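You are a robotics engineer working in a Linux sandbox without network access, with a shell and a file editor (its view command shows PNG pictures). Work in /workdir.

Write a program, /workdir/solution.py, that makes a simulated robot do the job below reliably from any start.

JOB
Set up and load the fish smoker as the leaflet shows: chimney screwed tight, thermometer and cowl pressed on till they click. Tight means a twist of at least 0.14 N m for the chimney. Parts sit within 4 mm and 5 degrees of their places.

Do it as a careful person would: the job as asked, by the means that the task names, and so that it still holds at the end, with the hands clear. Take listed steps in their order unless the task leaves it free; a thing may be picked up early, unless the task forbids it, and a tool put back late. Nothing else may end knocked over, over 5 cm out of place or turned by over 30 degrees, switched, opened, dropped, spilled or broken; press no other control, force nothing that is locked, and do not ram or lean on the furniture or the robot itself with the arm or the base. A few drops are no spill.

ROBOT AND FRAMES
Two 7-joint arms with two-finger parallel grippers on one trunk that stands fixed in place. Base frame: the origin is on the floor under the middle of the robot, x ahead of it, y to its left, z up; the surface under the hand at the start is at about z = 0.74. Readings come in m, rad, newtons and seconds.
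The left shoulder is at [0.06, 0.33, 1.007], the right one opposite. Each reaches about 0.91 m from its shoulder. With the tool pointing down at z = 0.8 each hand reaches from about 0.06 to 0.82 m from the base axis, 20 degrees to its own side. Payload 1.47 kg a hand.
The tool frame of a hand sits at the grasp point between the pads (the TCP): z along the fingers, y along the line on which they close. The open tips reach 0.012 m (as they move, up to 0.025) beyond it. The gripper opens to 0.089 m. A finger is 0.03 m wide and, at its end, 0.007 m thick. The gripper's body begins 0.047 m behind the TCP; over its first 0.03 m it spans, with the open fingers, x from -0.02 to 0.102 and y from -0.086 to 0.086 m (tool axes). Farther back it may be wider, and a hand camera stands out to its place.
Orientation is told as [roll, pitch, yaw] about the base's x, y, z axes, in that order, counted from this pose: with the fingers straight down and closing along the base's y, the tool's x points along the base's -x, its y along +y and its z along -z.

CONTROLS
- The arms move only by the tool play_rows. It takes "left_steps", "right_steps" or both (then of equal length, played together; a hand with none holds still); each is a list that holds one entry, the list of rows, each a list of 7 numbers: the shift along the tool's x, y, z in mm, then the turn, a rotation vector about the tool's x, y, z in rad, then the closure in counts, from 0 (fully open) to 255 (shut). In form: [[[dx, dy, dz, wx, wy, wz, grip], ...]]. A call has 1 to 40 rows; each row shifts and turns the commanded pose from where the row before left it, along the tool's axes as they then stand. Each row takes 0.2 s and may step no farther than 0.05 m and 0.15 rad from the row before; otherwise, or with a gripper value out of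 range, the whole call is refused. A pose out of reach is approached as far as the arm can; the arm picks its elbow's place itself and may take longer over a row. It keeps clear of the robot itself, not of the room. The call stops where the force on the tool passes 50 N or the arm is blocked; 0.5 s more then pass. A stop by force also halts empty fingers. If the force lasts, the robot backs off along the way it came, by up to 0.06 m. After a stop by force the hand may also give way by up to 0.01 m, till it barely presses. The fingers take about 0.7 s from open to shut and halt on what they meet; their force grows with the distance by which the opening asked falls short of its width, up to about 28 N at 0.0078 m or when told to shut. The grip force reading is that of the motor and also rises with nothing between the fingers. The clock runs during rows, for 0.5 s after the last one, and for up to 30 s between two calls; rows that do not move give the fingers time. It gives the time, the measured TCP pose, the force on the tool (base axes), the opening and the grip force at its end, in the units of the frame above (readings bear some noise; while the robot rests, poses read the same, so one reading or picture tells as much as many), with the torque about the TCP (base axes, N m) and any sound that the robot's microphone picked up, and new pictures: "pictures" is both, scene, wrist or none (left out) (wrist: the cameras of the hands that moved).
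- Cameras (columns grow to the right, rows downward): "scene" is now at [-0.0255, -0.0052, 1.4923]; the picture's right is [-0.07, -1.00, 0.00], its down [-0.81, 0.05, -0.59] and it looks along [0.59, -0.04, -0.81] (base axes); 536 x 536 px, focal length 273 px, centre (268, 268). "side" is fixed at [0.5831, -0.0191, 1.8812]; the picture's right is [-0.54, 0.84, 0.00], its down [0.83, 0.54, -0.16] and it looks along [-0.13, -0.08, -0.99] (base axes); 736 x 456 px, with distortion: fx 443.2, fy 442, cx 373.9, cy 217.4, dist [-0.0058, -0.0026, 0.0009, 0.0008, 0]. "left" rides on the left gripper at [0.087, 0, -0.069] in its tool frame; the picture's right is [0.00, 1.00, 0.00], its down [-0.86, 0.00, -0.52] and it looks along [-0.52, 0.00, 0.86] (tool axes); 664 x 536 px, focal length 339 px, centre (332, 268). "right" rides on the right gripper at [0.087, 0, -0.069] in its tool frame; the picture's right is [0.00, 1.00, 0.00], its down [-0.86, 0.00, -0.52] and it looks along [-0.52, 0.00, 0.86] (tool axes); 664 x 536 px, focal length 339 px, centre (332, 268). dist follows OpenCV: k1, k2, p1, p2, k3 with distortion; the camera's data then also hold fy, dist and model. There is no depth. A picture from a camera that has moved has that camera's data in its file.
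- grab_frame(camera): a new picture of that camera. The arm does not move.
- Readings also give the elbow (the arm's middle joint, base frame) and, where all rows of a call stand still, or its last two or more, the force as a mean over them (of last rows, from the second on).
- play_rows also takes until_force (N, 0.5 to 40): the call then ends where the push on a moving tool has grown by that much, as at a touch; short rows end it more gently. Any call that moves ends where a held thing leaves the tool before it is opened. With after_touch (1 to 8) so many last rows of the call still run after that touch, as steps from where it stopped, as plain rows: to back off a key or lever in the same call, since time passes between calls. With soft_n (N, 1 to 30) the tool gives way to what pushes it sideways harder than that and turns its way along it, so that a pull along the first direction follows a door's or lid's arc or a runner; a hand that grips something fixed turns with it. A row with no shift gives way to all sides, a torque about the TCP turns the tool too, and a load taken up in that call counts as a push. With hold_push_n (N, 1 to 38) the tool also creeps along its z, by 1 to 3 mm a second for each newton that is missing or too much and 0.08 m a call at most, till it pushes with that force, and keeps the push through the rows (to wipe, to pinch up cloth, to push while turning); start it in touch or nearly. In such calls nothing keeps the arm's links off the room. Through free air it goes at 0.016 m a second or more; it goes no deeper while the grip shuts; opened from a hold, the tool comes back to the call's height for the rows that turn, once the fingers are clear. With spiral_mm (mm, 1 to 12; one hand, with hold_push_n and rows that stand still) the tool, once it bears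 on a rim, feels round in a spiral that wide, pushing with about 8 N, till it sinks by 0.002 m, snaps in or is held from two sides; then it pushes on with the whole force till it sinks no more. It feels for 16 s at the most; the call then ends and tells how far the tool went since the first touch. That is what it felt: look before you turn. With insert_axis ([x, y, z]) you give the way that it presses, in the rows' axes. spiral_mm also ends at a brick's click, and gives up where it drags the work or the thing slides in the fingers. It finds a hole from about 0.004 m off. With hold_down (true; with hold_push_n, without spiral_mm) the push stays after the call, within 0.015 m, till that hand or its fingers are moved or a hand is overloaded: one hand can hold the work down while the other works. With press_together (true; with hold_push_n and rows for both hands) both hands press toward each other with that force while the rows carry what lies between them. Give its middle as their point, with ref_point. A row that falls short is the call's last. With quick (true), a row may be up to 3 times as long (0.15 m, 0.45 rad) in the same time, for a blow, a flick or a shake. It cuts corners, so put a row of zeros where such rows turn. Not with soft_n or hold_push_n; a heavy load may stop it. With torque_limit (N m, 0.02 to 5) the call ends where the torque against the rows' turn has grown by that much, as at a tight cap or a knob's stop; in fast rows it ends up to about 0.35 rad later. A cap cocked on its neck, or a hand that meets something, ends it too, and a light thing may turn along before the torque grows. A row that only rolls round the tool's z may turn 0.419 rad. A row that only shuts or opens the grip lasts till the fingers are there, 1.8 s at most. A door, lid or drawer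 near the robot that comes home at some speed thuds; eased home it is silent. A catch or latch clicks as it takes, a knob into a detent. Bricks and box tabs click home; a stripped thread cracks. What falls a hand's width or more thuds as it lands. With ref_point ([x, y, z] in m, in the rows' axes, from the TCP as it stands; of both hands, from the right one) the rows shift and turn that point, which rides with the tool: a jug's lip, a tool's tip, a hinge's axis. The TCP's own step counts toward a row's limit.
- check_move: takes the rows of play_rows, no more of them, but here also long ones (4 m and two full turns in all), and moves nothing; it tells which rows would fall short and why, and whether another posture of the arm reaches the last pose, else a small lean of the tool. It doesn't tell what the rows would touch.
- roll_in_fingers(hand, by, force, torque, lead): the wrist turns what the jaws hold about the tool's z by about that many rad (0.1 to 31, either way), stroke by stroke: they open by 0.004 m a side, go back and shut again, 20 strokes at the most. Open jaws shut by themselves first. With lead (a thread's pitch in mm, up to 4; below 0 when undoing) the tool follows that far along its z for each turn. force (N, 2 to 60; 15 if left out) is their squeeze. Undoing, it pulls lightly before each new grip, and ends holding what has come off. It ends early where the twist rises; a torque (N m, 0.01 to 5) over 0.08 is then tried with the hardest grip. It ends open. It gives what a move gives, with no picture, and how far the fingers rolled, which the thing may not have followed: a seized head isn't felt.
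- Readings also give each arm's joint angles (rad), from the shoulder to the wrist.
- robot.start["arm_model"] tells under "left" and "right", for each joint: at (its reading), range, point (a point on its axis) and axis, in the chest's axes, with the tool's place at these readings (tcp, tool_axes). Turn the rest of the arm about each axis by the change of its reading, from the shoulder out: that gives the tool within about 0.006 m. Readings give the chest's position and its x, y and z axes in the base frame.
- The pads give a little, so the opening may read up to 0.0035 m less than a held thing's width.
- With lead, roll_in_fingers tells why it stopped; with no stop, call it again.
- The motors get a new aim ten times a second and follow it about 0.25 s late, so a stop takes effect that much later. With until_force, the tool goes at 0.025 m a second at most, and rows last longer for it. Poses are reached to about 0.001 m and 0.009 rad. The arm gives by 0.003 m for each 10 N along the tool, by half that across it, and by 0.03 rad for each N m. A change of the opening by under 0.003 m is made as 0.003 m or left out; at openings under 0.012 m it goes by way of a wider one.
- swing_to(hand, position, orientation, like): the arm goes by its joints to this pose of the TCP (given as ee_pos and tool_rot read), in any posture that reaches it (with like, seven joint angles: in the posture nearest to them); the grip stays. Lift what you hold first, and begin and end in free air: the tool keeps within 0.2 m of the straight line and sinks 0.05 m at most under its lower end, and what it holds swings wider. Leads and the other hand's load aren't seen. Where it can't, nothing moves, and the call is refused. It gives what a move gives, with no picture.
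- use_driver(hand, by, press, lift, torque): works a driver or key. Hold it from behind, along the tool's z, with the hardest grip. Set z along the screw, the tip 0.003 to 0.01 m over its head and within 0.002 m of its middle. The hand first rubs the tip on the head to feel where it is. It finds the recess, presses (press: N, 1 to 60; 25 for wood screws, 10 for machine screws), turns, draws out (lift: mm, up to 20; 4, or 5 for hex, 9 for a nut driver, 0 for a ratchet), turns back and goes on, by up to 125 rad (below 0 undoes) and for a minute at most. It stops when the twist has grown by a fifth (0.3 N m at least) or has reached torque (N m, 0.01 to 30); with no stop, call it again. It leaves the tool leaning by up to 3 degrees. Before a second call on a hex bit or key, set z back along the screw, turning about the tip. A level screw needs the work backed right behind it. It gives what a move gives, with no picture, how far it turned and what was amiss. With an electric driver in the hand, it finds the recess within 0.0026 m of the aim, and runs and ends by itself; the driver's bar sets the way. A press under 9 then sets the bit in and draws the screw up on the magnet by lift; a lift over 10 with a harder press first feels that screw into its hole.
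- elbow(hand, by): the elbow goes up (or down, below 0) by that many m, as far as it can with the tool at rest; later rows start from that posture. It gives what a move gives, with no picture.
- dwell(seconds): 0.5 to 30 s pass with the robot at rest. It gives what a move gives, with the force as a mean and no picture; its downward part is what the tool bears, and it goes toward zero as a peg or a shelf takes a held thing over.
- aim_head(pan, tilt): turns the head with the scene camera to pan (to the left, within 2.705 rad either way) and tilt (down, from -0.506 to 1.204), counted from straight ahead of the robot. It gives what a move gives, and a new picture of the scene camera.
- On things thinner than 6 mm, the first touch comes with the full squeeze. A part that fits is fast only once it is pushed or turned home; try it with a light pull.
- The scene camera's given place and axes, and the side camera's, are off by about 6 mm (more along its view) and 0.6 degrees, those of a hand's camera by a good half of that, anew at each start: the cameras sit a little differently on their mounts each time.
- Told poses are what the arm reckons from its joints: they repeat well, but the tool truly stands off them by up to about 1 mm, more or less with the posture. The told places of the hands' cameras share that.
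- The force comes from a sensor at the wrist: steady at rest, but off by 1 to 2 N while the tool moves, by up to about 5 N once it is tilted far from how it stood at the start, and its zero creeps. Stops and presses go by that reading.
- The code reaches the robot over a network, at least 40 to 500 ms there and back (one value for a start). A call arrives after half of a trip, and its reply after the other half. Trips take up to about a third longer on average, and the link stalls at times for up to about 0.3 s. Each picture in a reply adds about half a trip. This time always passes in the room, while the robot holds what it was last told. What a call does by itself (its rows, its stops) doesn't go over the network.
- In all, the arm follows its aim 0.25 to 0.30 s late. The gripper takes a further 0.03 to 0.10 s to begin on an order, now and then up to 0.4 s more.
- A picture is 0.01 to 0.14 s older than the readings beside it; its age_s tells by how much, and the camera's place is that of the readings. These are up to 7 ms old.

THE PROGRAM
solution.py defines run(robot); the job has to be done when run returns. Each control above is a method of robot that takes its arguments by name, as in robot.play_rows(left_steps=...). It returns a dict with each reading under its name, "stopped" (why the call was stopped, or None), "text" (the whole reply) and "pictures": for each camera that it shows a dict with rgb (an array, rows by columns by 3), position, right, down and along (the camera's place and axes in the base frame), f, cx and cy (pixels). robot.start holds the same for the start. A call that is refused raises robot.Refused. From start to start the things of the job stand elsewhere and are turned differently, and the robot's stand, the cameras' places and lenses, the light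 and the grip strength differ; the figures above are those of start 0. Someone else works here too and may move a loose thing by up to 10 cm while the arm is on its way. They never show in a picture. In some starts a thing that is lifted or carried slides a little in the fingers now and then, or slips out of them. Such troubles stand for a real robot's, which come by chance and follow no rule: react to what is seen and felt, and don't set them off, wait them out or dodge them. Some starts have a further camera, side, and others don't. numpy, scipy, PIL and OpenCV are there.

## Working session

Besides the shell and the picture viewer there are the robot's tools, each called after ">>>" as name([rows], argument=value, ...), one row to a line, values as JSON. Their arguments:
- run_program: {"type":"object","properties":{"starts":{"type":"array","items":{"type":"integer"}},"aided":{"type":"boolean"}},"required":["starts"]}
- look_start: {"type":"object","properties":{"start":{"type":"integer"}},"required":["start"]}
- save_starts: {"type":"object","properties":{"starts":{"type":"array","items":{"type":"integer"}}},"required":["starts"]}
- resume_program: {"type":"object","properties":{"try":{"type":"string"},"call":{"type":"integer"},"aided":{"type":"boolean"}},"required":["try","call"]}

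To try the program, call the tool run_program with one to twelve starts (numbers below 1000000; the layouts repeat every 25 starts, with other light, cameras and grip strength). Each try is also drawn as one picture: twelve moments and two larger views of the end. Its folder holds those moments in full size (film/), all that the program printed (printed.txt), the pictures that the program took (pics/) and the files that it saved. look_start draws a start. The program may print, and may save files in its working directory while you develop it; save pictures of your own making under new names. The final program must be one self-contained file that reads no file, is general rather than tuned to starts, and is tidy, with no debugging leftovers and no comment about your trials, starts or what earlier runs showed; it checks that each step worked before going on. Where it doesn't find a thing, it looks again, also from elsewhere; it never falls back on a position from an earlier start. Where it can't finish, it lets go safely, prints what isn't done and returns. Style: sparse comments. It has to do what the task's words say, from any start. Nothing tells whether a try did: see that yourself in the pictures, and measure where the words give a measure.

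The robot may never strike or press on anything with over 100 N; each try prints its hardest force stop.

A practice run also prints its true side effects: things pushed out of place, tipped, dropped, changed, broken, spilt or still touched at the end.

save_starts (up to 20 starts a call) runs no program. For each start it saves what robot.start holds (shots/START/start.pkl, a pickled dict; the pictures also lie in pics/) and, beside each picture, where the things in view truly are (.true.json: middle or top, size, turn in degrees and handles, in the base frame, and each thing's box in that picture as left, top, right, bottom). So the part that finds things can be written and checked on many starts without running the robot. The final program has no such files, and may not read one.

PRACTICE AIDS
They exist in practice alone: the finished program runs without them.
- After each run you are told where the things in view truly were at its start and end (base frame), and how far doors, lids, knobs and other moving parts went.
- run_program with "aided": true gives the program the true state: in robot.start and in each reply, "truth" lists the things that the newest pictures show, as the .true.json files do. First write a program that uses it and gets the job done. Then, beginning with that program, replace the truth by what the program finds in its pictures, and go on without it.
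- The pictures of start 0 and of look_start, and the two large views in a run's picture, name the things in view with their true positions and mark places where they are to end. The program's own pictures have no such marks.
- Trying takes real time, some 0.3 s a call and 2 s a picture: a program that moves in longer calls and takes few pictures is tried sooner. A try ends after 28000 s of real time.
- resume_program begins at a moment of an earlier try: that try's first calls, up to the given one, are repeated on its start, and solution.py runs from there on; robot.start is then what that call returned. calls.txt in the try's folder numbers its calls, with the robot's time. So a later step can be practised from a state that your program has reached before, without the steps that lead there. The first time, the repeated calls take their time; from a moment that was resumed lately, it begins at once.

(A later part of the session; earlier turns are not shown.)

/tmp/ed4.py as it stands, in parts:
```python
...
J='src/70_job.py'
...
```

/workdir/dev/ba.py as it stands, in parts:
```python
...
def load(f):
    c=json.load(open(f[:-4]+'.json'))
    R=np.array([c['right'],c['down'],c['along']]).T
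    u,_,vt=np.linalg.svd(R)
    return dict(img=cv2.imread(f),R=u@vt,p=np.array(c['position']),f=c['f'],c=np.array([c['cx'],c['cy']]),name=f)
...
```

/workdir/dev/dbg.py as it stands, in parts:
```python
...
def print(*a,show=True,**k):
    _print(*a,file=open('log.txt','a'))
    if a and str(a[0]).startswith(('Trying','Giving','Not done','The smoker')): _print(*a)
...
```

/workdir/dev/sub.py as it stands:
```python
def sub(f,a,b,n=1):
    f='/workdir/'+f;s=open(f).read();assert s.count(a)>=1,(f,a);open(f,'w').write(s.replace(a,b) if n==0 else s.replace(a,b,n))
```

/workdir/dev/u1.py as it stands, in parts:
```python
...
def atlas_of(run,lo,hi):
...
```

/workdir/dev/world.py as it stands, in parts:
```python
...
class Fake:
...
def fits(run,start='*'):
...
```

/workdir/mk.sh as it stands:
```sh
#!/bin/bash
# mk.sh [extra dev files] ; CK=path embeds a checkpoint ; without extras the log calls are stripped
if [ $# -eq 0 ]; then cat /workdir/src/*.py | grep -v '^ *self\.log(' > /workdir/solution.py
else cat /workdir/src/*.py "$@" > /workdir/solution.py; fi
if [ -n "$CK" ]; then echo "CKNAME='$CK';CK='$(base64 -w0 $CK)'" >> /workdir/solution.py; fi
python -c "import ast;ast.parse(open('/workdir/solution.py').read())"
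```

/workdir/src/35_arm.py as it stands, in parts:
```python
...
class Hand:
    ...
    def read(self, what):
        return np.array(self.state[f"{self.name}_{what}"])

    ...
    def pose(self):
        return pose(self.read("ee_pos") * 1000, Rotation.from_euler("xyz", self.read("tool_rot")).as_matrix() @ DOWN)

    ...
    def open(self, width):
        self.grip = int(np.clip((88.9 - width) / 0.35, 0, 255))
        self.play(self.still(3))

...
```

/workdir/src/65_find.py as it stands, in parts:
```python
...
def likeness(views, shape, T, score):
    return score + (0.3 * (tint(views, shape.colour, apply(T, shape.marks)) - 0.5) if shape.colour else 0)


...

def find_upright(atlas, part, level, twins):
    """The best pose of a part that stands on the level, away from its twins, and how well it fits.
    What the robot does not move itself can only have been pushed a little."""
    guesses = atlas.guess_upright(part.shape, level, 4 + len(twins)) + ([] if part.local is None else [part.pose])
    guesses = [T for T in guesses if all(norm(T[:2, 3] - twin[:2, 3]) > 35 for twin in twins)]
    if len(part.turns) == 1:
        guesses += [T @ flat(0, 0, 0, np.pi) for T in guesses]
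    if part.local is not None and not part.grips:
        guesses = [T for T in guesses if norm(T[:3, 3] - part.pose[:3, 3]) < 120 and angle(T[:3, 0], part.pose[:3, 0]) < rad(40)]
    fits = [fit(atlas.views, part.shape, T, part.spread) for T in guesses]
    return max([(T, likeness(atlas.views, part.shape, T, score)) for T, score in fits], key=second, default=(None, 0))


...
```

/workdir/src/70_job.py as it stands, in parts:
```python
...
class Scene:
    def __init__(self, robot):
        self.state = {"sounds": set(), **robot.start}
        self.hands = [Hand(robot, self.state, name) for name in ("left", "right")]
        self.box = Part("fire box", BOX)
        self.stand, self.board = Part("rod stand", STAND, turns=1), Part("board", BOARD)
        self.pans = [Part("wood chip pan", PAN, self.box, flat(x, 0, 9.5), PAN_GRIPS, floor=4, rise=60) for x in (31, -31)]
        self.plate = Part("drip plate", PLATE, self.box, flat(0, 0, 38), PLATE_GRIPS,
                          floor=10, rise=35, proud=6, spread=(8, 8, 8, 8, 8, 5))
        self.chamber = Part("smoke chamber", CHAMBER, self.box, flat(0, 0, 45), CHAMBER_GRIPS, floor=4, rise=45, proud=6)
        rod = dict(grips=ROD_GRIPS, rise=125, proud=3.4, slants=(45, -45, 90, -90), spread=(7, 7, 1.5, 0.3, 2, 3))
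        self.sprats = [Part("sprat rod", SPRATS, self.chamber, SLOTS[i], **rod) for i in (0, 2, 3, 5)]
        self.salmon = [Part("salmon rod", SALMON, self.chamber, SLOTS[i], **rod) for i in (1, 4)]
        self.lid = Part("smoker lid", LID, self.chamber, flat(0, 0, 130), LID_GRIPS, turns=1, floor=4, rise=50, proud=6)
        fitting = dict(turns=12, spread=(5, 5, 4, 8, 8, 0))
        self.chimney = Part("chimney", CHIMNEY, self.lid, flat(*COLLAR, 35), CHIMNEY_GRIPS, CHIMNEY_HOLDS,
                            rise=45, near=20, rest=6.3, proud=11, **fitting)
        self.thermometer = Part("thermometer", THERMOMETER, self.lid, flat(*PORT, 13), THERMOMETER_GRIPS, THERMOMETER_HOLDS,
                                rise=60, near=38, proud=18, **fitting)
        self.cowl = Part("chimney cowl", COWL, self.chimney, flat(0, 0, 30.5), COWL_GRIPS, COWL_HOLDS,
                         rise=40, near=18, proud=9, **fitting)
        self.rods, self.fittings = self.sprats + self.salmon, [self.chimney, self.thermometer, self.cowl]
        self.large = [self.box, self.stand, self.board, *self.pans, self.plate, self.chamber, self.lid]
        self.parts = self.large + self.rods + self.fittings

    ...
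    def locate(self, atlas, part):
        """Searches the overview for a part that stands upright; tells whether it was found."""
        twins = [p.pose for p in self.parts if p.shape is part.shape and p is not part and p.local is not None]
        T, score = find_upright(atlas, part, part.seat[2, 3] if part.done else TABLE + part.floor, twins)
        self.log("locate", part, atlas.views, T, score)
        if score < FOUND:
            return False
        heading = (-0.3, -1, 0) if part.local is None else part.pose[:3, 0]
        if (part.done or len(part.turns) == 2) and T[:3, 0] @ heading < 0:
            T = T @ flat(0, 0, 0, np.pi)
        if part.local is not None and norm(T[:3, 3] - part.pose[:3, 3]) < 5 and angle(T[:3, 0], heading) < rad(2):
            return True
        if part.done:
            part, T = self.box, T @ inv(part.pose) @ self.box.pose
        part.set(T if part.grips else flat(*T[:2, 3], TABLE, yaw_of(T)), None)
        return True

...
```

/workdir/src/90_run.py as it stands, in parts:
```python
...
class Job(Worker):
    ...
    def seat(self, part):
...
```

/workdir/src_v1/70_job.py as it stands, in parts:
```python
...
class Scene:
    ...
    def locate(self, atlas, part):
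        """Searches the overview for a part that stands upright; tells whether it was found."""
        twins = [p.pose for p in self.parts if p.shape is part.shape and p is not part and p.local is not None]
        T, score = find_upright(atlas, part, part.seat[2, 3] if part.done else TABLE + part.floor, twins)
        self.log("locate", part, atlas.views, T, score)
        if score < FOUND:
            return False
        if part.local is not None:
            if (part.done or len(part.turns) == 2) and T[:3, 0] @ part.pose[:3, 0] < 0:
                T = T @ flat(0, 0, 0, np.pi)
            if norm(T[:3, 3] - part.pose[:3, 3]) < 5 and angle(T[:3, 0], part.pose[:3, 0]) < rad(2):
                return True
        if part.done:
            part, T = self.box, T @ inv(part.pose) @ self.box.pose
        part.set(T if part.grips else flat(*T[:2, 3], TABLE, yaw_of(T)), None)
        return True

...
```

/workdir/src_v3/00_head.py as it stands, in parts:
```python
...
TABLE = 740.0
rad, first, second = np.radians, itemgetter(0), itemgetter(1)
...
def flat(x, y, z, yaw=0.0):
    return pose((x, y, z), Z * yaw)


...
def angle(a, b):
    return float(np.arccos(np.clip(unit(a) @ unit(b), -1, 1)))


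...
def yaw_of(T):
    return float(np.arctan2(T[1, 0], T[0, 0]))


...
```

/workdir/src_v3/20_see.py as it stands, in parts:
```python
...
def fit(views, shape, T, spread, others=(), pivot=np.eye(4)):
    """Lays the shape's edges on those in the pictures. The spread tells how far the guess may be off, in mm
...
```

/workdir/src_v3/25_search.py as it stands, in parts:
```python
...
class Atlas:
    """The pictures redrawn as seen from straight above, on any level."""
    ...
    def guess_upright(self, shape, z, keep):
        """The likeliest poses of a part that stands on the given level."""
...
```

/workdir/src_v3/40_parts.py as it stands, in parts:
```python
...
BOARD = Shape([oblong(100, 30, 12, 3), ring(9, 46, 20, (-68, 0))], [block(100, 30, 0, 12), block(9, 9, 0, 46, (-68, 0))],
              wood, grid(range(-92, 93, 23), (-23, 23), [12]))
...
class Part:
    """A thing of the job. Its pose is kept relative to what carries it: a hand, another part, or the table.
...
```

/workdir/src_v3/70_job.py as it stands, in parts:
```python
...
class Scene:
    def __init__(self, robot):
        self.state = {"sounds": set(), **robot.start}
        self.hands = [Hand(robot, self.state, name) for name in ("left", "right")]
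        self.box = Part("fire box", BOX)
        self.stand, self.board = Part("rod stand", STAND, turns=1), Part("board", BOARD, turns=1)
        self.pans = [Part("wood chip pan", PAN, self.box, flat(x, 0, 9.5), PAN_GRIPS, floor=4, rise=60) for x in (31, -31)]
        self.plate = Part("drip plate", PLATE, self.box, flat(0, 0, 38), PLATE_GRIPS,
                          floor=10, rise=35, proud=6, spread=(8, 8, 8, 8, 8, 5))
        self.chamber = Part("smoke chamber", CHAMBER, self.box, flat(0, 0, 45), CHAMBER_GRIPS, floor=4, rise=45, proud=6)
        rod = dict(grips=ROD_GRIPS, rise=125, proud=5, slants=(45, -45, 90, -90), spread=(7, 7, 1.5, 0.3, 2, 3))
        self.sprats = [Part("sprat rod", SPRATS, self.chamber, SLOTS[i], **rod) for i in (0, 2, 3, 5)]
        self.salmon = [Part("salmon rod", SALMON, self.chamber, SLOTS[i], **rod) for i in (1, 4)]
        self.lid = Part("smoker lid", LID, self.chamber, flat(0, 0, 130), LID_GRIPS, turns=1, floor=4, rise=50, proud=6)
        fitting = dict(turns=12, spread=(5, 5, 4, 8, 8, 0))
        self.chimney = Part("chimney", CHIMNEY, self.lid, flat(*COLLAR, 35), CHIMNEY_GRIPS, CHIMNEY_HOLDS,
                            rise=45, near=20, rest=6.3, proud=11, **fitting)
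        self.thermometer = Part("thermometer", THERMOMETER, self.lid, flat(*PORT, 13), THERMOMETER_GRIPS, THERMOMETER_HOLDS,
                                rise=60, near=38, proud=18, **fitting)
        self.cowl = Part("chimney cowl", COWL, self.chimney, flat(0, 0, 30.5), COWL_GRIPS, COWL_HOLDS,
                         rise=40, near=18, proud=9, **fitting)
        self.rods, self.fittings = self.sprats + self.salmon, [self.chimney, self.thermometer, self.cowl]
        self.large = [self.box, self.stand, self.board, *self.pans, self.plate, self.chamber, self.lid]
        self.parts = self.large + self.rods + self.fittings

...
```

```bash
cd /workdir && ls runs/035_start119/pics | wc -l; ls runs/035_start119/pics | tail -4; python - <<'E'
exec(open('/workdir/dev/sub.py').read())
sub('src/70_job.py','''Part("board", BOARD)''','''Part("board", BOARD, turns=1)''')
sub('src/70_job.py','''        T, score = find_upright(atlas, part, part.seat[2, 3] if part.done else TABLE + part.floor, twins)
''','''        heading = (-0.3, -1, 0) if part.local is None else part.pose[:3, 0]
        T, score = find_upright(atlas, part, part.seat[2, 3] if part.done else TABLE + part.floor, twins, heading)
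''')
sub('src/70_job.py','''            return False
        heading = (-0.3, -1, 0) if part.local is None else part.pose[:3, 0]
''','''            return False
''')
sub('src/65_find.py','''def find_upright(atlas, part, level, twins):
    """The best pose of a part that stands on the level, away from its twins, and how well it fits.
    What the robot does not move itself can only have been pushed a little."""''','''def find_upright(atlas, part, level, twins, heading):
    """The best pose of a part that stands on the level, away from its twins, and how well it fits. The heading
    settles a tie. What the robot does not move itself can only have been pushed a little."""''')
sub('src/65_find.py','''angle(T[:3, 0], part.pose[:3, 0]) < rad(40)]''','''angle(T[:3, 0], heading) < rad(40)]''')
sub('src/65_find.py','''    return max([(T, likeness(atlas.views, part.shape, T, score)) for T, score in fits], key=second, default=(None, 0))''','''    fits = [(T, likeness(atlas.views, part.shape, T, score)) for T, score in fits]
    return max(fits, key=lambda found: found[1] + 0.025 * (found[0][:3, 0] @ heading > 0), default=(None, 0))''')
E
sed -n 18,34p src/65_find.py
```

```text
262
609_right.json
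609_right.png
612_right.json
612_right.png
def find_upright(atlas, part, level, twins, heading):
    """The best pose of a part that stands on the level, away from its twins, and how well it fits. The heading
    settles a tie. What the robot does not move itself can only have been pushed a little."""
    guesses = atlas.guess_upright(part.shape, level, 4 + len(twins)) + ([] if part.local is None else [part.pose])
    guesses = [T for T in guesses if all(norm(T[:2, 3] - twin[:2, 3]) > 35 for twin in twins)]
    if len(part.turns) == 1:
        guesses += [T @ flat(0, 0, 0, np.pi) for T in guesses]
    if part.local is not None and not part.grips:
        guesses = [T for T in guesses if norm(T[:3, 3] - part.pose[:3, 3]) < 120 and angle(T[:3, 0], heading) < rad(40)]
    fits = [fit(atlas.views, part.shape, T, part.spread) for T in guesses]
    fits = [(T, likeness(atlas.views, part.shape, T, score)) for T, score in fits]
    return max(fits, key=lambda found: found[1] + 0.025 * (found[0][:3, 0] @ heading > 0), default=(None, 0))


def find_loose(views, part, centre, things):
    """The best pose of a fitting, or of a rod with its tab, near the centre where it rests on something; and its fit."""
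    def judged(T, mm, degrees):
```

```bash
cd /workdir && python - <<'E'
exec(open('/workdir/dev/sub.py').read())
s=open('src/65_find.py').read()
a=s.index('def find_upright');b=s.index('def find_loose')
s=s[:a]+'''def find_upright(atlas, part, level, twins):
    """The best pose of a part that stands on the level, away from its twins, and how well it fits. Ties go to its
    last pose, or to the way the smoker faces. What the robot does not move itself can only have been pushed a little."""
    known = [] if part.local is None else [part.pose]
    heading = known[0][:3, 0] if known else (-0.3, -1, 0)
    guesses = [T @ flat(0, 0, 0, yaw) for T in atlas.guess_upright(part.shape, level, 4 + len(twins)) + known for yaw in (0, np.pi)
               if all(norm(T[:2, 3] - twin[:2, 3]) > 35 for twin in twins)]
    if part.done or len(part.turns) == 2:
        guesses = [T for T in guesses if T[:3, 0] @ heading > 0]
    if known and not part.grips:
        guesses = [T for T in guesses if norm(T - part.pose) < 120 and angle(T[:3, 0], heading) < rad(40)]
    fits = [fit(atlas.views, part.shape, T, part.spread) for T in guesses]
    return max([(T, likeness(atlas.views, part.shape, T, score)) for T, score in fits], default=(None, 0),
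               key=lambda f: f[1] + 0.025 * (f[0][:3, 0] @ heading > 0) + 0.05 * any(norm(f[0] - T) < 10 for T in known))


'''+s[b:]
open('src/65_find.py','w').write(s)
sub('src/70_job.py','''        heading = (-0.3, -1, 0) if part.local is None else part.pose[:3, 0]
        T, score = find_upright(atlas, part, part.seat[2, 3] if part.done else TABLE + part.floor, twins, heading)
''','''        T, score = find_upright(atlas, part, part.seat[2, 3] if part.done else TABLE + part.floor, twins)
''')
sub('src/70_job.py','''        if (part.done or len(part.turns) == 2) and T[:3, 0] @ heading < 0:
            T = T @ flat(0, 0, 0, np.pi)
''','')
sub('src/70_job.py','''angle(T[:3, 0], heading) < rad(2):''','''angle(T[:3, 0], part.pose[:3, 0]) < rad(2):''')
E
sed -n 43,58p src/70_job.py; python - <<'E'
import os,glob,json
for f in sorted(glob.glob('/workdir/runs/035_start123/pics/*_*t.json')):
    c=json.load(open(f))
    if c['position'][2]>1.13: print(os.path.basename(f)[:-5],end=' ')
E
```

```text
    def locate(self, atlas, part):
        """Searches the overview for a part that stands upright; tells whether it was found."""
        twins = [p.pose for p in self.parts if p.shape is part.shape and p is not part and p.local is not None]
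        T, score = find_upright(atlas, part, part.seat[2, 3] if part.done else TABLE + part.floor, twins)
        self.log("locate", part, atlas.views, T, score)
        if score < FOUND:
            return False
        if part.local is not None and norm(T[:3, 3] - part.pose[:3, 3]) < 5 and angle(T[:3, 0], part.pose[:3, 0]) < rad(2):
            return True
        if part.done:
            part, T = self.box, T @ inv(part.pose) @ self.box.pose
        part.set(T if part.grips else flat(*T[:2, 3], TABLE, yaw_of(T)), None)
        return True

    def patches(self, atlas, part):
        """Places at which the colour of a fitting shows on the table, or that of a rod's tab at any height."""
000_right 010_left 015_left 019_left 026_right 031_right 035_right 234_right 430_left 434_left 437_left 443_right 447_right 451_right 564_left 568_left 571_left 577_right 581_right 584_right 
```

```bash
cd /workdir && cat > dev/s1.py <<'E'
from u1 import *
import re
def overviews(run):
    n=[int(os.path.basename(f)[:3]) for f in sorted(glob.glob(f'/workdir/runs/{run}/pics/*_*t.json')) if json.load(open(f))['position'][2]>1.13 and int(os.path.basename(f)[:3])>0]
    return [(n[i],n[i+5]) for i in range(len(n)-5) if n[i+5]-n[i]<32 and n[i+2]-n[i]<12 and n[i+5]-n[i+3]<12]
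if __name__=='__main__':
  for d in sorted(glob.glob('/workdir/runs/03[45]_start*')):
    run=os.path.basename(d);O=overviews(run);J=Scene(Fake(pickle.load(open('/workdir/shots/0/start.pkl','rb'))))
    out=[];J.log=lambda k,p,v,T,s:out.append(f"{p.name.split()[-1]} {T[0,3]:.0f} {T[1,3]:.0f} {np.degrees(yaw_of(T)):.0f} {s:.2f}")
    A=Atlas(atlas_of(run,*O[0]))
    for p in J.large: J.locate(A,p)
    A=Atlas(atlas_of(run,*O[-1]));out.append('||')
    for p in (J.stand,J.board): J.locate(A,p)
    print(run[-3:],'; '.join(out),flush=True)
E
cd dev && time python s1.py
```

```text
100 box 561 -94 -97 0.44; stand 611 200 -89 0.68; board 387 -87 -92 0.59; pan 408 117 -90 0.74; pan 487 118 -89 0.73; plate 415 320 -38 0.69; chamber 601 -393 -90 0.48; lid 428 -394 -90 0.53; ||; stand 611 200 -89 0.41; board 387 -87 -93 0.58
103 box 637 -195 -92 0.58; stand 690 102 -90 0.66; board 474 -189 -90 0.65; pan 566 20 -90 0.75; pan 483 19 -90 0.75; plate 496 239 180 0.68; chamber 681 -495 -87 0.58; lid 509 -505 -87 0.69; ||; stand 690 102 -89 0.40; board 474 -189 -90 0.65
106 box 565 -115 180 0.54; stand 588 168 -88 0.67; board 351 -140 -88 0.61; pan 465 83 -89 0.74; pan 381 80 -88 0.74; plate 401 212 -151 0.56; chamber 598 -460 -90 0.57; lid 427 -461 -90 0.63; ||; stand 588 168 -88 0.37; board 350 -139 -88 0.60
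110 box 526 -92 -101 0.38; stand 601 202 -90 0.57; board 378 -88 -89 0.44; pan 392 121 -89 0.68; pan 484 140 -89 0.65; plate 428 294 -105 0.62; chamber 621 -405 -90 0.41; lid 449 -404 -90 0.54; ||; stand 601 202 -90 0.37; board 371 -93 -90 0.35
111 box 547 -136 -96 0.60; stand 605 168 -92 0.69; board 375 -148 -80 0.79; pan 397 71 -175 0.81; pan 477 91 -92 0.80; plate 408 207 175 0.62; chamber 604 -463 -91 0.59; lid 432 -458 -91 0.68; ||; stand 605 170 -92 0.43; board 374 -148 -80 0.77
114 box 646 -144 -91 0.58; stand 695 137 -91 0.68; board 460 -142 -93 0.70; pan 569 58 -90 0.75; pan 488 59 -91 0.72; plate 496 197 -76 0.60; chamber 693 -462 -97 0.61; lid 522 -440 -97 0.66; ||; stand 695 137 -91 0.43; board 459 -142 -93 0.70
115 box 631 -138 -86 0.52; stand 712 148 -89 0.64; board 475 -142 -90 0.65; pan 588 66 -89 0.79; pan 505 65 -89 0.79; plate 523 292 -74 0.66; chamber 713 -435 -91 0.54; lid 542 -431 -91 0.60; ||; stand 712 149 -89 0.39; board 475 -141 -90 0.70
116 box 632 -194 -89 0.44; stand 681 91 -94 0.57; board 472 -190 -91 0.50; pan 462 24 -94 0.71; pan 551 18 -94 0.67; plate 529 163 -90 0.55; chamber 683 -478 -84 0.56; lid 512 -496 -84 0.60; ||; stand 681 91 -94 0.38; board 472 -190 -90 0.49
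117 box 655 -153 -91 0.55; stand 696 151 -89 0.65; board 502 -135 -92 0.74; pan 572 67 -89 0.76; pan 491 65 -88 0.74; plate 497 213 -47 0.60; chamber 709 -454 -91 0.52; lid 537 -450 -91 0.62; ||; stand 696 151 -89 0.42; board 502 -135 -92 0.72
118 box 686 -185 -94 0.55; stand 721 117 -89 0.62; board 530 -188 -91 0.72; pan 598 34 -88 0.74; pan 515 32 -89 0.72; plate 525 151 -178 0.62; chamber 726 -514 -91 0.56; lid 555 -511 -91 0.65; ||; stand 721 117 -89 0.38; board 530 -188 -91 0.71
119 box 662 -136 -156 0.53; stand 688 158 -90 0.62; board 466 -166 -91 0.50; pan 480 76 -89 0.76; pan 563 77 -89 0.71; plate 537 244 -85 0.60; chamber 711 -462 -91 0.52; lid 539 -459 -91 0.66; ||; stand 688 160 -90 0.40; board 466 -166 -91 0.50
120 box 624 -98 -96 0.46; stand 689 196 -90 0.59; board 482 -99 -90 0.40; pan 479 116 -90 0.67; pan 564 115 -90 0.65; plate 513 292 -65 0.60; chamber 687 -425 -92 0.52; lid 514 -419 -92 0.58; ||; stand 686 195 -90 0.37; board 483 -102 -91 0.44
122 box 611 -43 -83 0.50; stand 645 252 -94 0.76; board 419 -37 -103 0.63; pan 430 186 -93 0.74; pan 513 180 -94 0.74; plate 479 300 167 0.73; chamber 665 -332 -93 0.45; lid 493 -324 -93 0.49; ||; stand 644 252 -94 0.47; board 419 -36 -103 0.64
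123 box 500 -90 -95 0.53; stand 537 211 -86 0.71; board 316 -92 -100 0.76; pan 418 123 -86 0.71; pan 333 115 -85 0.67; plate 349 225 -159 0.56; chamber 535 -413 -95 0.46; lid 365 -397 -95 0.57; ||; stand 531 213 -86 0.46; board 316 -92 -100 0.79
real	2m54.313s
user	3m44.594s
sys	0m3.755s
```

```bash
cd /workdir && ./mk.sh dev/dbg.py
```

```text
(no output)
```

>>> run_program(starts=[148,143,101,112,108,109,149])

```text
start 148: the program ran to its end; ended at 1247 s after 579 calls; force stops 0; side effects: none; picture: runs/036_start148/film.png
truly, at the start (base frame, m): fire box middle [0.5, -0.091, 0.767], turned -95.0 degrees; drip plate middle [0.349, 0.225, 0.765], turned 21.0 degrees; smoke chamber middle [0.536, -0.416, 0.811], turned -95.0 degrees; wood chip pan middle [0.336, 0.116, 0.755], turned -86.0 degrees; wood chip pan middle [0.418, 0.121, 0.755], turned -86.0 degrees; sprat rod middle [0.53, 0.312, 0.81], turned -86.0 degrees; salmon rod middle [0.541, 0.148, 0.814], turned -86.0 degrees; sprat rod middle [0.533, 0.271, 0.81], turned -86.0 degrees; sprat rod middle [0.536, 0.23, 0.81], turned -86.0 degrees; salmon rod middle [0.544, 0.107, 0.814], turned -86.0 degrees; sprat rod middle [0.538, 0.189, 0.81], turned -86.0 degrees; smoker lid middle [0.365, -0.401, 0.764], turned -95.0 degrees; thermometer middle [0.395, 0.04, 0.762], turned -45.0 degrees; chimney middle [0.286, 0.006, 0.764], turned 78.0 degrees; chimney cowl middle [0.303, -0.162, 0.766], turned -100.0 degrees; fittings holder middle [0.315, -0.095, 0.763], turned -100.0 degrees
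truly, at the end (base frame, m): fire box middle [0.5, -0.091, 0.767], turned -95.0 degrees; drip plate middle [0.5, -0.092, 0.791], turned 85.0 degrees; smoke chamber middle [0.5, -0.09, 0.852], turned 85.0 degrees; wood chip pan middle [0.502, -0.059, 0.76], turned 85.0 degrees; wood chip pan middle [0.498, -0.121, 0.76], turned 85.0 degrees; sprat rod middle [0.501, -0.074, 0.86], turned -95.0 degrees; salmon rod middle [0.505, -0.043, 0.864], turned -95.0 degrees; sprat rod middle [0.499, -0.106, 0.86], turned -95.0 degrees; sprat rod middle [0.507, -0.011, 0.86], turned -95.0 degrees; salmon rod middle [0.497, -0.138, 0.864], turned -95.0 degrees; sprat rod middle [0.494, -0.17, 0.86], turned -95.0 degrees; smoker lid middle [0.5, -0.09, 0.935], turned -95.0 degrees; thermometer middle [0.506, -0.026, 0.928], turned 159.0 degrees; chimney middle [0.493, -0.157, 0.95], turned 141.0 degrees; chimney cowl middle [0.493, -0.157, 0.981], turned -107.0 degrees; smoker tray middle [0.45, -0.408, 0.746], turned -95.0 degrees
The smoker is set up and loaded.

start 143: the program ran to its end; ended at 1862 s after 804 calls; force stops 0; side effects: none; picture: runs/036_start143/film.png
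truly, at the start (base frame, m): fire box middle [0.689, -0.184, 0.767], turned -93.0 degrees; drip plate middle [0.526, 0.152, 0.765], turned 2.0 degrees; smoke chamber middle [0.731, -0.515, 0.811], turned -91.0 degrees; wood chip pan middle [0.517, 0.032, 0.755], turned -88.0 degrees; wood chip pan middle [0.599, 0.034, 0.755], turned -88.0 degrees; sprat rod middle [0.719, 0.219, 0.81], turned -88.0 degrees; salmon rod middle [0.723, 0.056, 0.814], turned -88.0 degrees; sprat rod middle [0.72, 0.178, 0.81], turned -88.0 degrees; sprat rod middle [0.721, 0.137, 0.81], turned -88.0 degrees; salmon rod middle [0.724, 0.015, 0.814], turned -88.0 degrees; sprat rod middle [0.722, 0.097, 0.81], turned -88.0 degrees; smoker lid middle [0.559, -0.512, 0.764], turned -91.0 degrees; thermometer middle [0.504, -0.045, 0.769], turned 173.0 degrees; chimney middle [0.464, -0.164, 0.757], turned -40.0 degrees; chimney cowl middle [0.531, -0.302, 0.762], turned -22.0 degrees; fittings holder middle [0.532, -0.189, 0.763], turned -91.0 degrees
truly, at the end (base frame, m): fire box middle [0.689, -0.184, 0.767], turned -93.0 degrees; drip plate middle [0.689, -0.184, 0.791], turned 87.0 degrees; smoke chamber middle [0.689, -0.184, 0.852], turned -93.0 degrees; wood chip pan middle [0.687, -0.216, 0.76], turned -94.0 degrees; wood chip pan middle [0.691, -0.153, 0.76], turned -93.0 degrees; sprat rod middle [0.725, 0.159, 0.754], turned 81.0 degrees; salmon rod middle [0.723, 0.056, 0.814], turned -88.0 degrees; sprat rod middle [0.688, -0.168, 0.86], turned -93.0 degrees; sprat rod middle [0.688, -0.2, 0.86], turned -93.0 degrees; salmon rod middle [0.724, 0.015, 0.814], turned -88.0 degrees; sprat rod middle [0.686, -0.264, 0.86], turned -93.0 degrees; smoker lid middle [0.559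, -0.512, 0.764], turned -91.0 degrees; thermometer middle [0.504, -0.045, 0.768], turned 173.0 degrees; chimney middle [0.464, -0.164, 0.757], turned -40.0 degrees; chimney cowl middle [0.531, -0.302, 0.762], turned -22.0 degrees
Trying again: the left hand was held up: stopped in row 11 (left hand): the held thing left the tool; the commanded pose is now the measured one.
Trying again: no grip takes the sprat rod to its place.
Trying again: no grip takes the sprat rod to its place.
Trying again: no grip takes the sprat rod to its place.
Trying again: no grip takes the sprat rod to its place.
Giving up: no grip takes the sprat rod to its place.
Not done: smoker lid, sprat rod, salmon rod, salmon rod, chimney, thermometer, chimney cowl

start 101: the program ran to its end; ended at 1657 s after 812 calls; force stops 0; side effects: none; picture: runs/036_start101/film.png
truly, at the start (base frame, m): fire box middle [0.656, -0.205, 0.767], turned 10.0 degrees; drip plate middle [0.523, 0.17, 0.764], turned -94.0 degrees; smoke chamber middle [0.686, -0.482, 0.811], turned -87.0 degrees; wood chip pan middle [0.472, 0.038, 0.755], turned -94.0 degrees; wood chip pan middle [0.553, 0.033, 0.755], turned -94.0 degrees; sprat rod middle [0.691, 0.206, 0.81], turned -94.0 degrees; salmon rod middle [0.679, 0.043, 0.814], turned -94.0 degrees; sprat rod middle [0.688, 0.165, 0.81], turned -94.0 degrees; sprat rod middle [0.685, 0.125, 0.81], turned -94.0 degrees; salmon rod middle [0.677, 0.002, 0.814], turned -94.0 degrees; sprat rod middle [0.682, 0.084, 0.81], turned -94.0 degrees; smoker lid middle [0.515, -0.492, 0.764], turned -87.0 degrees; thermometer middle [0.428, -0.04, 0.752], turned 89.0 degrees; chimney middle [0.431, -0.184, 0.763], turned -122.0 degrees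; chimney cowl middle [0.474, -0.265, 0.766], turned -88.0 degrees; fittings holder middle [0.472, -0.197, 0.763], turned -88.0 degrees
truly, at the end (base frame, m): fire box middle [0.656, -0.205, 0.767], turned 10.0 degrees; drip plate middle [0.657, -0.206, 0.791], turned -170.0 degrees; smoke chamber middle [0.655, -0.205, 0.852], turned 10.0 degrees; wood chip pan middle [0.687, -0.199, 0.76], turned -170.0 degrees; wood chip pan middle [0.626, -0.21, 0.76], turned -170.0 degrees; sprat rod middle [0.638, -0.208, 0.86], turned 10.0 degrees; salmon rod middle [0.608, -0.213, 0.864], turned -170.0 degrees; sprat rod middle [0.67, -0.203, 0.86], turned 10.0 degrees; sprat rod middle [0.576, -0.219, 0.86], turned -170.0 degrees; salmon rod middle [0.702, -0.198, 0.864], turned 11.0 degrees; sprat rod middle [0.733, -0.192, 0.86], turned 10.0 degrees; smoker lid middle [0.654, -0.206, 0.935], turned -170.0 degrees; thermometer middle [0.717, -0.195, 0.928], turned 43.0 degrees; chimney middle [0.587, -0.218, 0.95], turned -95.0 degrees; chimney cowl middle [0.587, -0.218, 0.981], turned 132.0 degrees; fittings holder middle [0.472, -0.197, 0.763], turned -88.0 degrees
Trying again: the right hand was held up: stopped in row 5 (right hand): the held thing left the tool; the commanded pose is now the measured one.
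Trying again: the smoke chamber sits 6.3 mm aside, 11.4 mm high and 4.7 degrees off.
Trying again: the right hand has no clear way.
Trying again: the right hand has no clear way.
The smoker is set up and loaded.

start 112: the program ran to its end; ended at 1614 s after 736 calls; force stops 0; side effects: none; picture: runs/036_start112/film.png
truly, at the start (base frame, m): fire box middle [0.558, -0.089, 0.767], turned 176.0 degrees; drip plate middle [0.395, 0.223, 0.765], turned 6.0 degrees; smoke chamber middle [0.576, -0.438, 0.811], turned -92.0 degrees; wood chip pan middle [0.41, 0.101, 0.755], turned 2.0 degrees; wood chip pan middle [0.48, 0.074, 0.755], turned -89.0 degrees; sprat rod middle [0.602, 0.258, 0.81], turned -89.0 degrees; salmon rod middle [0.605, 0.094, 0.814], turned -89.0 degrees; sprat rod middle [0.603, 0.217, 0.81], turned -89.0 degrees; sprat rod middle [0.603, 0.176, 0.81], turned -89.0 degrees; salmon rod middle [0.605, 0.053, 0.814], turned -89.0 degrees; sprat rod middle [0.604, 0.135, 0.81], turned -89.0 degrees; smoker lid middle [0.404, -0.432, 0.764], turned -92.0 degrees; thermometer middle [0.349, -0.035, 0.757], turned -58.0 degrees; chimney middle [0.39, -0.161, 0.769], turned -54.0 degrees; chimney cowl middle [0.378, -0.223, 0.766], turned -3.0 degrees; rod stand middle [0.519, 0.155, 0.792], turned -89.0 degrees
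truly, at the end (base frame, m): fire box middle [0.558, -0.089, 0.767], turned 176.0 degrees; drip plate middle [0.559, -0.09, 0.791], turned 176.0 degrees; smoke chamber middle [0.558, -0.089, 0.852], turned 176.0 degrees; wood chip pan middle [0.527, -0.087, 0.76], turned -3.0 degrees; wood chip pan middle [0.589, -0.091, 0.76], turned -3.0 degrees; salmon rod middle [0.51, -0.087, 0.864], turned 176.0 degrees; sprat rod middle [0.542, -0.088, 0.86], turned 176.0 degrees; sprat rod middle [0.574, -0.091, 0.86], turned 176.0 degrees; salmon rod middle [0.606, -0.092, 0.864], turned -4.0 degrees; sprat rod middle [0.638, -0.094, 0.86], turned -4.0 degrees; smoker lid middle [0.559, -0.089, 0.935], turned 176.0 degrees; thermometer middle [0.622, -0.093, 0.928], turned 141.0 degrees; chimney middle [0.491, -0.085, 0.95], turned 174.0 degrees; chimney cowl middle [0.491, -0.085, 0.981], turned 112.0 degrees; smoker tray middle [0.489, -0.435, 0.746], turned -92.0 degrees
Trying again: the smoker lid is not where it was.
The smoker is set up and loaded.

start 108: the program ran to its end; ended at 1333 s after 645 calls; force stops 0; side effects: none; picture: runs/036_start108/film.png
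truly, at the start (base frame, m): fire box middle [0.631, -0.087, 0.767], turned -83.0 degrees; drip plate middle [0.515, 0.346, 0.766], turned -79.0 degrees; smoke chamber middle [0.707, -0.369, 0.811], turned -89.0 degrees; wood chip pan middle [0.513, 0.165, 0.755], turned 166.0 degrees; wood chip pan middle [0.588, 0.168, 0.755], turned -174.0 degrees; sprat rod middle [0.72, 0.318, 0.81], turned -89.0 degrees; salmon rod middle [0.723, 0.154, 0.814], turned -89.0 degrees; sprat rod middle [0.721, 0.277, 0.81], turned -89.0 degrees; sprat rod middle [0.722, 0.236, 0.81], turned -89.0 degrees; salmon rod middle [0.724, 0.113, 0.814], turned -89.0 degrees; sprat rod middle [0.722, 0.195, 0.81], turned -89.0 degrees; smoker lid middle [0.535, -0.372, 0.764], turned -89.0 degrees; thermometer middle [0.439, 0.009, 0.762], turned -20.0 degrees; chimney middle [0.449, -0.105, 0.769], turned -157.0 degrees; chimney cowl middle [0.482, -0.186, 0.766], turned -164.0 degrees; rod stand middle [0.637, 0.214, 0.792], turned -89.0 degrees
truly, at the end (base frame, m): fire box middle [0.631, -0.087, 0.767], turned -83.0 degrees; drip plate middle [0.632, -0.088, 0.791], turned 97.0 degrees; smoke chamber middle [0.632, -0.087, 0.852], turned -83.0 degrees; wood chip pan middle [0.636, -0.117, 0.76], turned -83.0 degrees; wood chip pan middle [0.628, -0.057, 0.76], turned -83.0 degrees; sprat rod middle [0.622, -0.008, 0.86], turned -83.0 degrees; salmon rod middle [0.627, -0.039, 0.864], turned -83.0 degrees; sprat rod middle [0.629, -0.071, 0.86], turned -83.0 degrees; sprat rod middle [0.635, -0.103, 0.86], turned -83.0 degrees; salmon rod middle [0.638, -0.134, 0.864], turned -83.0 degrees; sprat rod middle [0.641, -0.166, 0.86], turned -83.0 degrees; smoker lid middle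 [0.632, -0.086, 0.935], turned -83.0 degrees; thermometer middle [0.624, -0.023, 0.928], turned -46.0 degrees; chimney middle [0.641, -0.154, 0.95], turned 98.0 degrees; chimney cowl middle [0.641, -0.154, 0.981], turned -158.0 degrees
Trying again: the right hand was held up: stopped in row 9 (right hand): the held thing left the tool; the commanded pose is now the measured one.
Trying again: the right hand was held up: stopped in row 5 (right hand): the held thing left the tool; the commanded pose is now the measured one.
The smoker is set up and loaded.

start 109: the program ran to its end; ended at 1304 s after 581 calls; force stops 0; side effects: none; picture: runs/036_start109/film.png
truly, at the start (base frame, m): fire box middle [0.596, -0.083, 0.767], turned -85.0 degrees; drip plate middle [0.484, 0.273, 0.764], turned -94.0 degrees; smoke chamber middle [0.671, -0.395, 0.811], turned -89.0 degrees; wood chip pan middle [0.433, 0.141, 0.755], turned -94.0 degrees; wood chip pan middle [0.515, 0.113, 0.755], turned 62.0 degrees; sprat rod middle [0.652, 0.308, 0.81], turned -94.0 degrees; salmon rod middle [0.64, 0.145, 0.814], turned -94.0 degrees; sprat rod middle [0.649, 0.267, 0.81], turned -94.0 degrees; sprat rod middle [0.646, 0.226, 0.81], turned -94.0 degrees; salmon rod middle [0.637, 0.104, 0.814], turned -94.0 degrees; sprat rod middle [0.643, 0.185, 0.81], turned -94.0 degrees; smoker lid middle [0.499, -0.399, 0.764], turned -89.0 degrees; thermometer middle [0.432, 0.047, 0.762], turned -30.0 degrees; chimney middle [0.444, -0.11, 0.769], turned -10.0 degrees; chimney cowl middle [0.429, -0.199, 0.766], turned 5.0 degrees; fittings holder middle [0.42, -0.102, 0.763], turned -84.0 degrees
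truly, at the end (base frame, m): fire box middle [0.596, -0.083, 0.767], turned -85.0 degrees; drip plate middle [0.597, -0.083, 0.791], turned 95.0 degrees; smoke chamber middle [0.595, -0.084, 0.852], turned -85.0 degrees; wood chip pan middle [0.593, -0.053, 0.76], turned -84.0 degrees; wood chip pan middle [0.599, -0.114, 0.76], turned -86.0 degrees; sprat rod middle [0.598, -0.1, 0.86], turned -85.0 degrees; salmon rod middle [0.592, -0.036, 0.864], turned -85.0 degrees; sprat rod middle [0.595, -0.068, 0.86], turned -86.0 degrees; sprat rod middle [0.59, -0.005, 0.86], turned -85.0 degrees; salmon rod middle [0.6, -0.132, 0.864], turned -85.0 degrees; sprat rod middle [0.602, -0.164, 0.86], turned -86.0 degrees; smoker lid middle [0.596, -0.083, 0.935], turned -86.0 degrees; thermometer middle [0.591, -0.019, 0.928], turned 35.0 degrees; chimney middle [0.601, -0.151, 0.95], turned 36.0 degrees; chimney cowl middle [0.601, -0.151, 0.981], turned -140.0 degrees; smoker tray middle [0.584, -0.397, 0.746], turned -89.0 degrees
The smoker is set up and loaded.

start 149: the program ran to its end; ended at 1730 s after 774 calls; force stops 0; side effects: none; picture: runs/036_start149/film.png
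truly, at the start (base frame, m): fire box middle [0.585, -0.027, 0.767], turned -91.0 degrees; drip plate middle [0.469, 0.349, 0.766], turned -146.0 degrees; smoke chamber middle [0.641, -0.338, 0.811], turned -89.0 degrees; wood chip pan middle [0.449, 0.152, 0.755], turned 7.0 degrees; wood chip pan middle [0.523, 0.177, 0.755], turned -90.0 degrees; sprat rod middle [0.647, 0.36, 0.81], turned -90.0 degrees; salmon rod middle [0.648, 0.196, 0.814], turned -90.0 degrees; sprat rod middle [0.647, 0.319, 0.81], turned -90.0 degrees; sprat rod middle [0.647, 0.278, 0.81], turned -90.0 degrees; salmon rod middle [0.648, 0.155, 0.814], turned -90.0 degrees; sprat rod middle [0.648, 0.237, 0.81], turned -90.0 degrees; smoker lid middle [0.469, -0.342, 0.764], turned -89.0 degrees; thermometer middle [0.472, 0.104, 0.752], turned 129.0 degrees; chimney middle [0.418, -0.046, 0.778], turned -99.0 degrees; chimney cowl middle [0.432, -0.115, 0.766], turned -81.0 degrees; rod stand middle [0.562, 0.257, 0.792], turned -90.0 degrees
truly, at the end (base frame, m): fire box middle [0.585, -0.027, 0.767], turned -91.0 degrees; drip plate middle [0.586, -0.028, 0.791], turned -91.0 degrees; smoke chamber middle [0.586, -0.027, 0.852], turned -91.0 degrees; wood chip pan middle [0.585, -0.058, 0.76], turned -91.0 degrees; wood chip pan middle [0.586, 0.004, 0.76], turned 89.0 degrees; sprat rod middle [0.588, -0.012, 0.86], turned -91.0 degrees; salmon rod middle [0.585, -0.076, 0.864], turned -91.0 degrees; sprat rod middle [0.586, -0.044, 0.86], turned -91.0 degrees; sprat rod middle [0.589, 0.052, 0.86], turned -91.0 degrees; salmon rod middle [0.588, 0.02, 0.864], turned -91.0 degrees; sprat rod middle [0.584, -0.107, 0.86], turned -91.0 degrees; smoker lid middle [0.586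, -0.027, 0.935], turned -92.0 degrees; thermometer middle [0.588, 0.037, 0.928], turned -93.0 degrees; chimney middle [0.584, -0.095, 0.95], turned 141.0 degrees; chimney cowl middle [0.584, -0.095, 0.981], turned -16.0 degrees; smoker tray middle [0.554, -0.34, 0.746], turned -89.0 degrees
Trying again: the right hand was held up: stopped in row 12 (right hand): the held thing left the tool; the commanded pose is now the measured one.
The smoker is set up and loaded.
```

```bash
cd /workdir; grep -A14 -B8 "held thing left" runs/036_start143/log.txt | cut -c1-170; grep "misfit sprat\|down sprat" runs/036_start112/log.txt | cut -c1-120;  grep -A10 -B8 "Trying" runs/036_start112/log.txt | cut -c1-170; ls runs/036_start143/*study* runs/036_start143/ck*
```

```text
662/287 67 fit chamber [ 0.8  0.3  0.3  0.   0.2 -0.1] 0.47
668/289 down sprat [-0.1 -0.6 -1.3] [-0.26, 0.02, -0.01] [-1.4 -1.1 -0.2] stopped in row 16 (right hand): the forc
673/294 68 fit chamber [-0.3 -0.4 -0.6 -0.3  0.5 -0.1] 0.49
673/294 69 fit sprat [-1.3 -0.3 -0.1  0.3  0.5  0. ] 0.64
673/294 misfit sprat [0.7 0.3 0.5]
688/302 70 fit sprat [ 0.7 -2.7 -1.7  0.2  0.9  0.1] 0.73
694/306 71 glance sprat [-0.3 -0.6 -0.1  0.6  0.2  0. ] 0.75
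700/309 grip sprat left 6.0 27.2 short 0.2 lean 35 [-0.8  0.2  0.3] [-0.   0.5  0.2  1.9 -0.9  0.2  0.9]
Trying again: the left hand was held up: stopped in row 11 (left hand): the held thing left the tool; the commanded pose is now the measured one.
751/339 locate chamber (array([ 691.3, -182.1,  785.2]), -93) 0.46
751/339 locate rod (array([724.8, 118.8, 738.6]), -88) 0.5
751/339 locate board (array([ 533.3, -185.6,  741.3]), -91) 0.62
751/339 locate lid (array([ 557.3, -508.5,  742.6]), -91) 0.51
783/350 72 study sprat (array([678.7, -68.6, 908. ]), [0.03, -1.0, 0.09]) 0.32
816/363 73 study sprat (array([769. ,  52. , 822.5]), [-0.99, 0.03, -0.16]) 0.21
854/378 74 study sprat (array([628.6, -63.9, 804.5]), [-0.12, -0.99, -0.09]) 0.21
878/388 75 study sprat (array([ 778.9, -119.9,  851.5]), [0.09, 0.56, 0.82]) 0.22
907/399 76 study sprat (array([ 673.8, -279. ,  857.1]), [0.04, 0.97, 0.24]) 0.32
944/412 77 study sprat (array([ 617.1, -316. ,  785.2]), [-0.08, 0.98, -0.17]) 0.18
975/424 78 study sprat (array([ 675.7, -161.6,  901.2]), [-0.04, 0.38, 0.92]) 0.28
1013/438 79 study sprat (array([ 671.9, -215.2,  899.2]), [0.96, -0.08, -0.25]) 0.26
1081/473 80 study sprat (array([ 803. , -382.7,  831.1]), [0.76, -0.04, 0.65]) 0.06
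1101/481 81 study sprat (array([ 792.2, -320. ,  840.7]), [0.22, -0.6, 0.77]) -0.05
454/209 down sprat [0.2 0.6 1.6] [0.45, -0.17, -0.03] [0.  0.2 0.9] stopped in row 15 (right hand): the forc
459/214 misfit sprat [0.3 0.2 0.6]
506/237 down sprat [ 0.2 -0.3  1. ] [-0.54, -0.33, -0.16] [-1.   0.8  0.9] stopped in row 16 (left hand): the force
513/243 misfit sprat [0.4 0.8 0.4]
553/264 down sprat [ 0.7 -0.3  2.7] [-0.37, -0.2, -0.08] [-0.5  0.3  0.6] stopped in row 14 (left hand): the force
558/269 misfit sprat [0.6 1.8 3.1]
598/290 down sprat [ 0.5 -0.2  3.3] [-0.34, -0.14, -0.11] [ 0.   0.5 -0.4] stopped in row 13 (left hand): the force
603/295 misfit sprat [0.9 1.9 3.3]
1170/546 114 held thermometer [-0.3  0.9  0.  -0.1 -0.1 -0.1] 0.55
1170/546 115 fit lid [ 1.3  0.1 -1.5 -0.5 -0.1 -0. ] 0.59
1174/548 down thermometer [ 0.5  0.1 31.7] [0.23, -0.05, 0.27] [ 0.2 -0.1  0.1] stopped in row 11 (right hand): the forc
1176/550 116 held thermometer [-0.1  0.2  0.  -0.  -0.2 -0.4] 0.55
1176/550 117 fit lid [ 0.2 -0.  -1.3 -0.6 -0.2 -0. ] 0.6
1182/552 down thermometer [ 0.2  0.  23.3] [0.21, 0.16, -0.38] [0.1 0.  0. ] stopped in row 18 (right hand): the forc
1183/554 118 held thermometer [-0.8  2.9 -0.1  0.3  0.2  0.2] 0.54
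1183/554 119 fit lid [-2.5  1.2 -2.1 -0.1 -0.7  0.3] 0.24
Trying again: the smoker lid is not where it was.
1246/590 locate lid (array([557.7, -89.6, 913.1]), 176) 0.47
1246/590 locate rod (array([603. , 156.8, 737.2]), -89) 0.31
1246/590 locate board (array([ 370.6, -132.6,  738.8]), -91) 0.64
1304/604 120 study thermometer (array([355.2, -12.1, 751.1]), [0.88, 0.07, 0.48]) 0.65
1325/610 121 fit thermometer [ 2.   0.1  0.3 -0.1 -0.4 -0. ] 0.47
1330/614 122 glance thermometer [-4.6 -0.1 -0.4 -0.3  0.9 -0. ] 0.47
1336/617 grip thermometer left 37.6 27.6 short 0.5 lean 1 [-0.2  0.5  2.4] [ 0.4  0.3  0.4  2.3 -0.2  0.6 -2.1]
1393/649 locate lid (array([558.3, -89.7, 913.1]), 176) 0.47
1393/649 locate rod (array([602.7, 156.7, 737.5]), -89) 0.35
1393/649 locate board (array([ 370.6, -132.2,  737.6]), -91) 0.66
runs/036_start143/ck_084_survey.pkl
runs/036_start143/ck_110_wood_chip_pan.pkl
runs/036_start143/ck_136_wood_chip_pan.pkl
runs/036_start143/ck_163_drip_plate.pkl
runs/036_start143/ck_198_smoke_chamber.pkl
runs/036_start143/ck_238_sprat_rod.pkl
runs/036_start143/ck_268_sprat_rod.pkl
runs/036_start143/ck_294_sprat_rod.pkl
runs/036_start143/ck_633_survey.pkl
runs/036_start143/ck_675_survey.pkl
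runs/036_start143/ck_717_survey.pkl
runs/036_start143/ck_759_survey.pkl
runs/036_start143/ck_801_survey.pkl
runs/036_start143/f001_study_chimney.jpg
runs/036_start143/f002_study_thermometer.jpg
runs/036_start143/f003_study_thermometer.jpg
runs/036_start143/f004_study_cowl.jpg
runs/036_start143/f072_study_sprat.jpg
runs/036_start143/f073_study_sprat.jpg
runs/036_start143/f074_study_sprat.jpg
runs/036_start143/f075_study_sprat.jpg
runs/036_start143/f076_study_sprat.jpg
runs/036_start143/f077_study_sprat.jpg
runs/036_start143/f078_study_sprat.jpg
runs/036_start143/f079_study_sprat.jpg
runs/036_start143/f080_study_sprat.jpg
runs/036_start143/f081_study_sprat.jpg
runs/036_start143/f082_study_sprat.jpg
runs/036_start143/f083_study_sprat.jpg
runs/036_start143/f084_study_sprat.jpg
runs/036_start143/f085_study_sprat.jpg
runs/036_start143/f086_study_sprat.jpg
runs/036_start143/f087_study_sprat.jpg
runs/036_start143/f088_study_sprat.jpg
runs/036_start143/f089_study_sprat.jpg
runs/036_start143/f090_study_sprat.jpg
runs/036_start143/f091_study_sprat.jpg
runs/036_start143/f092_study_sprat.jpg
runs/036_start143/f093_study_sprat.jpg
runs/036_start143/f094_study_sprat.jpg
runs/036_start143/f095_study_sprat.jpg
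```

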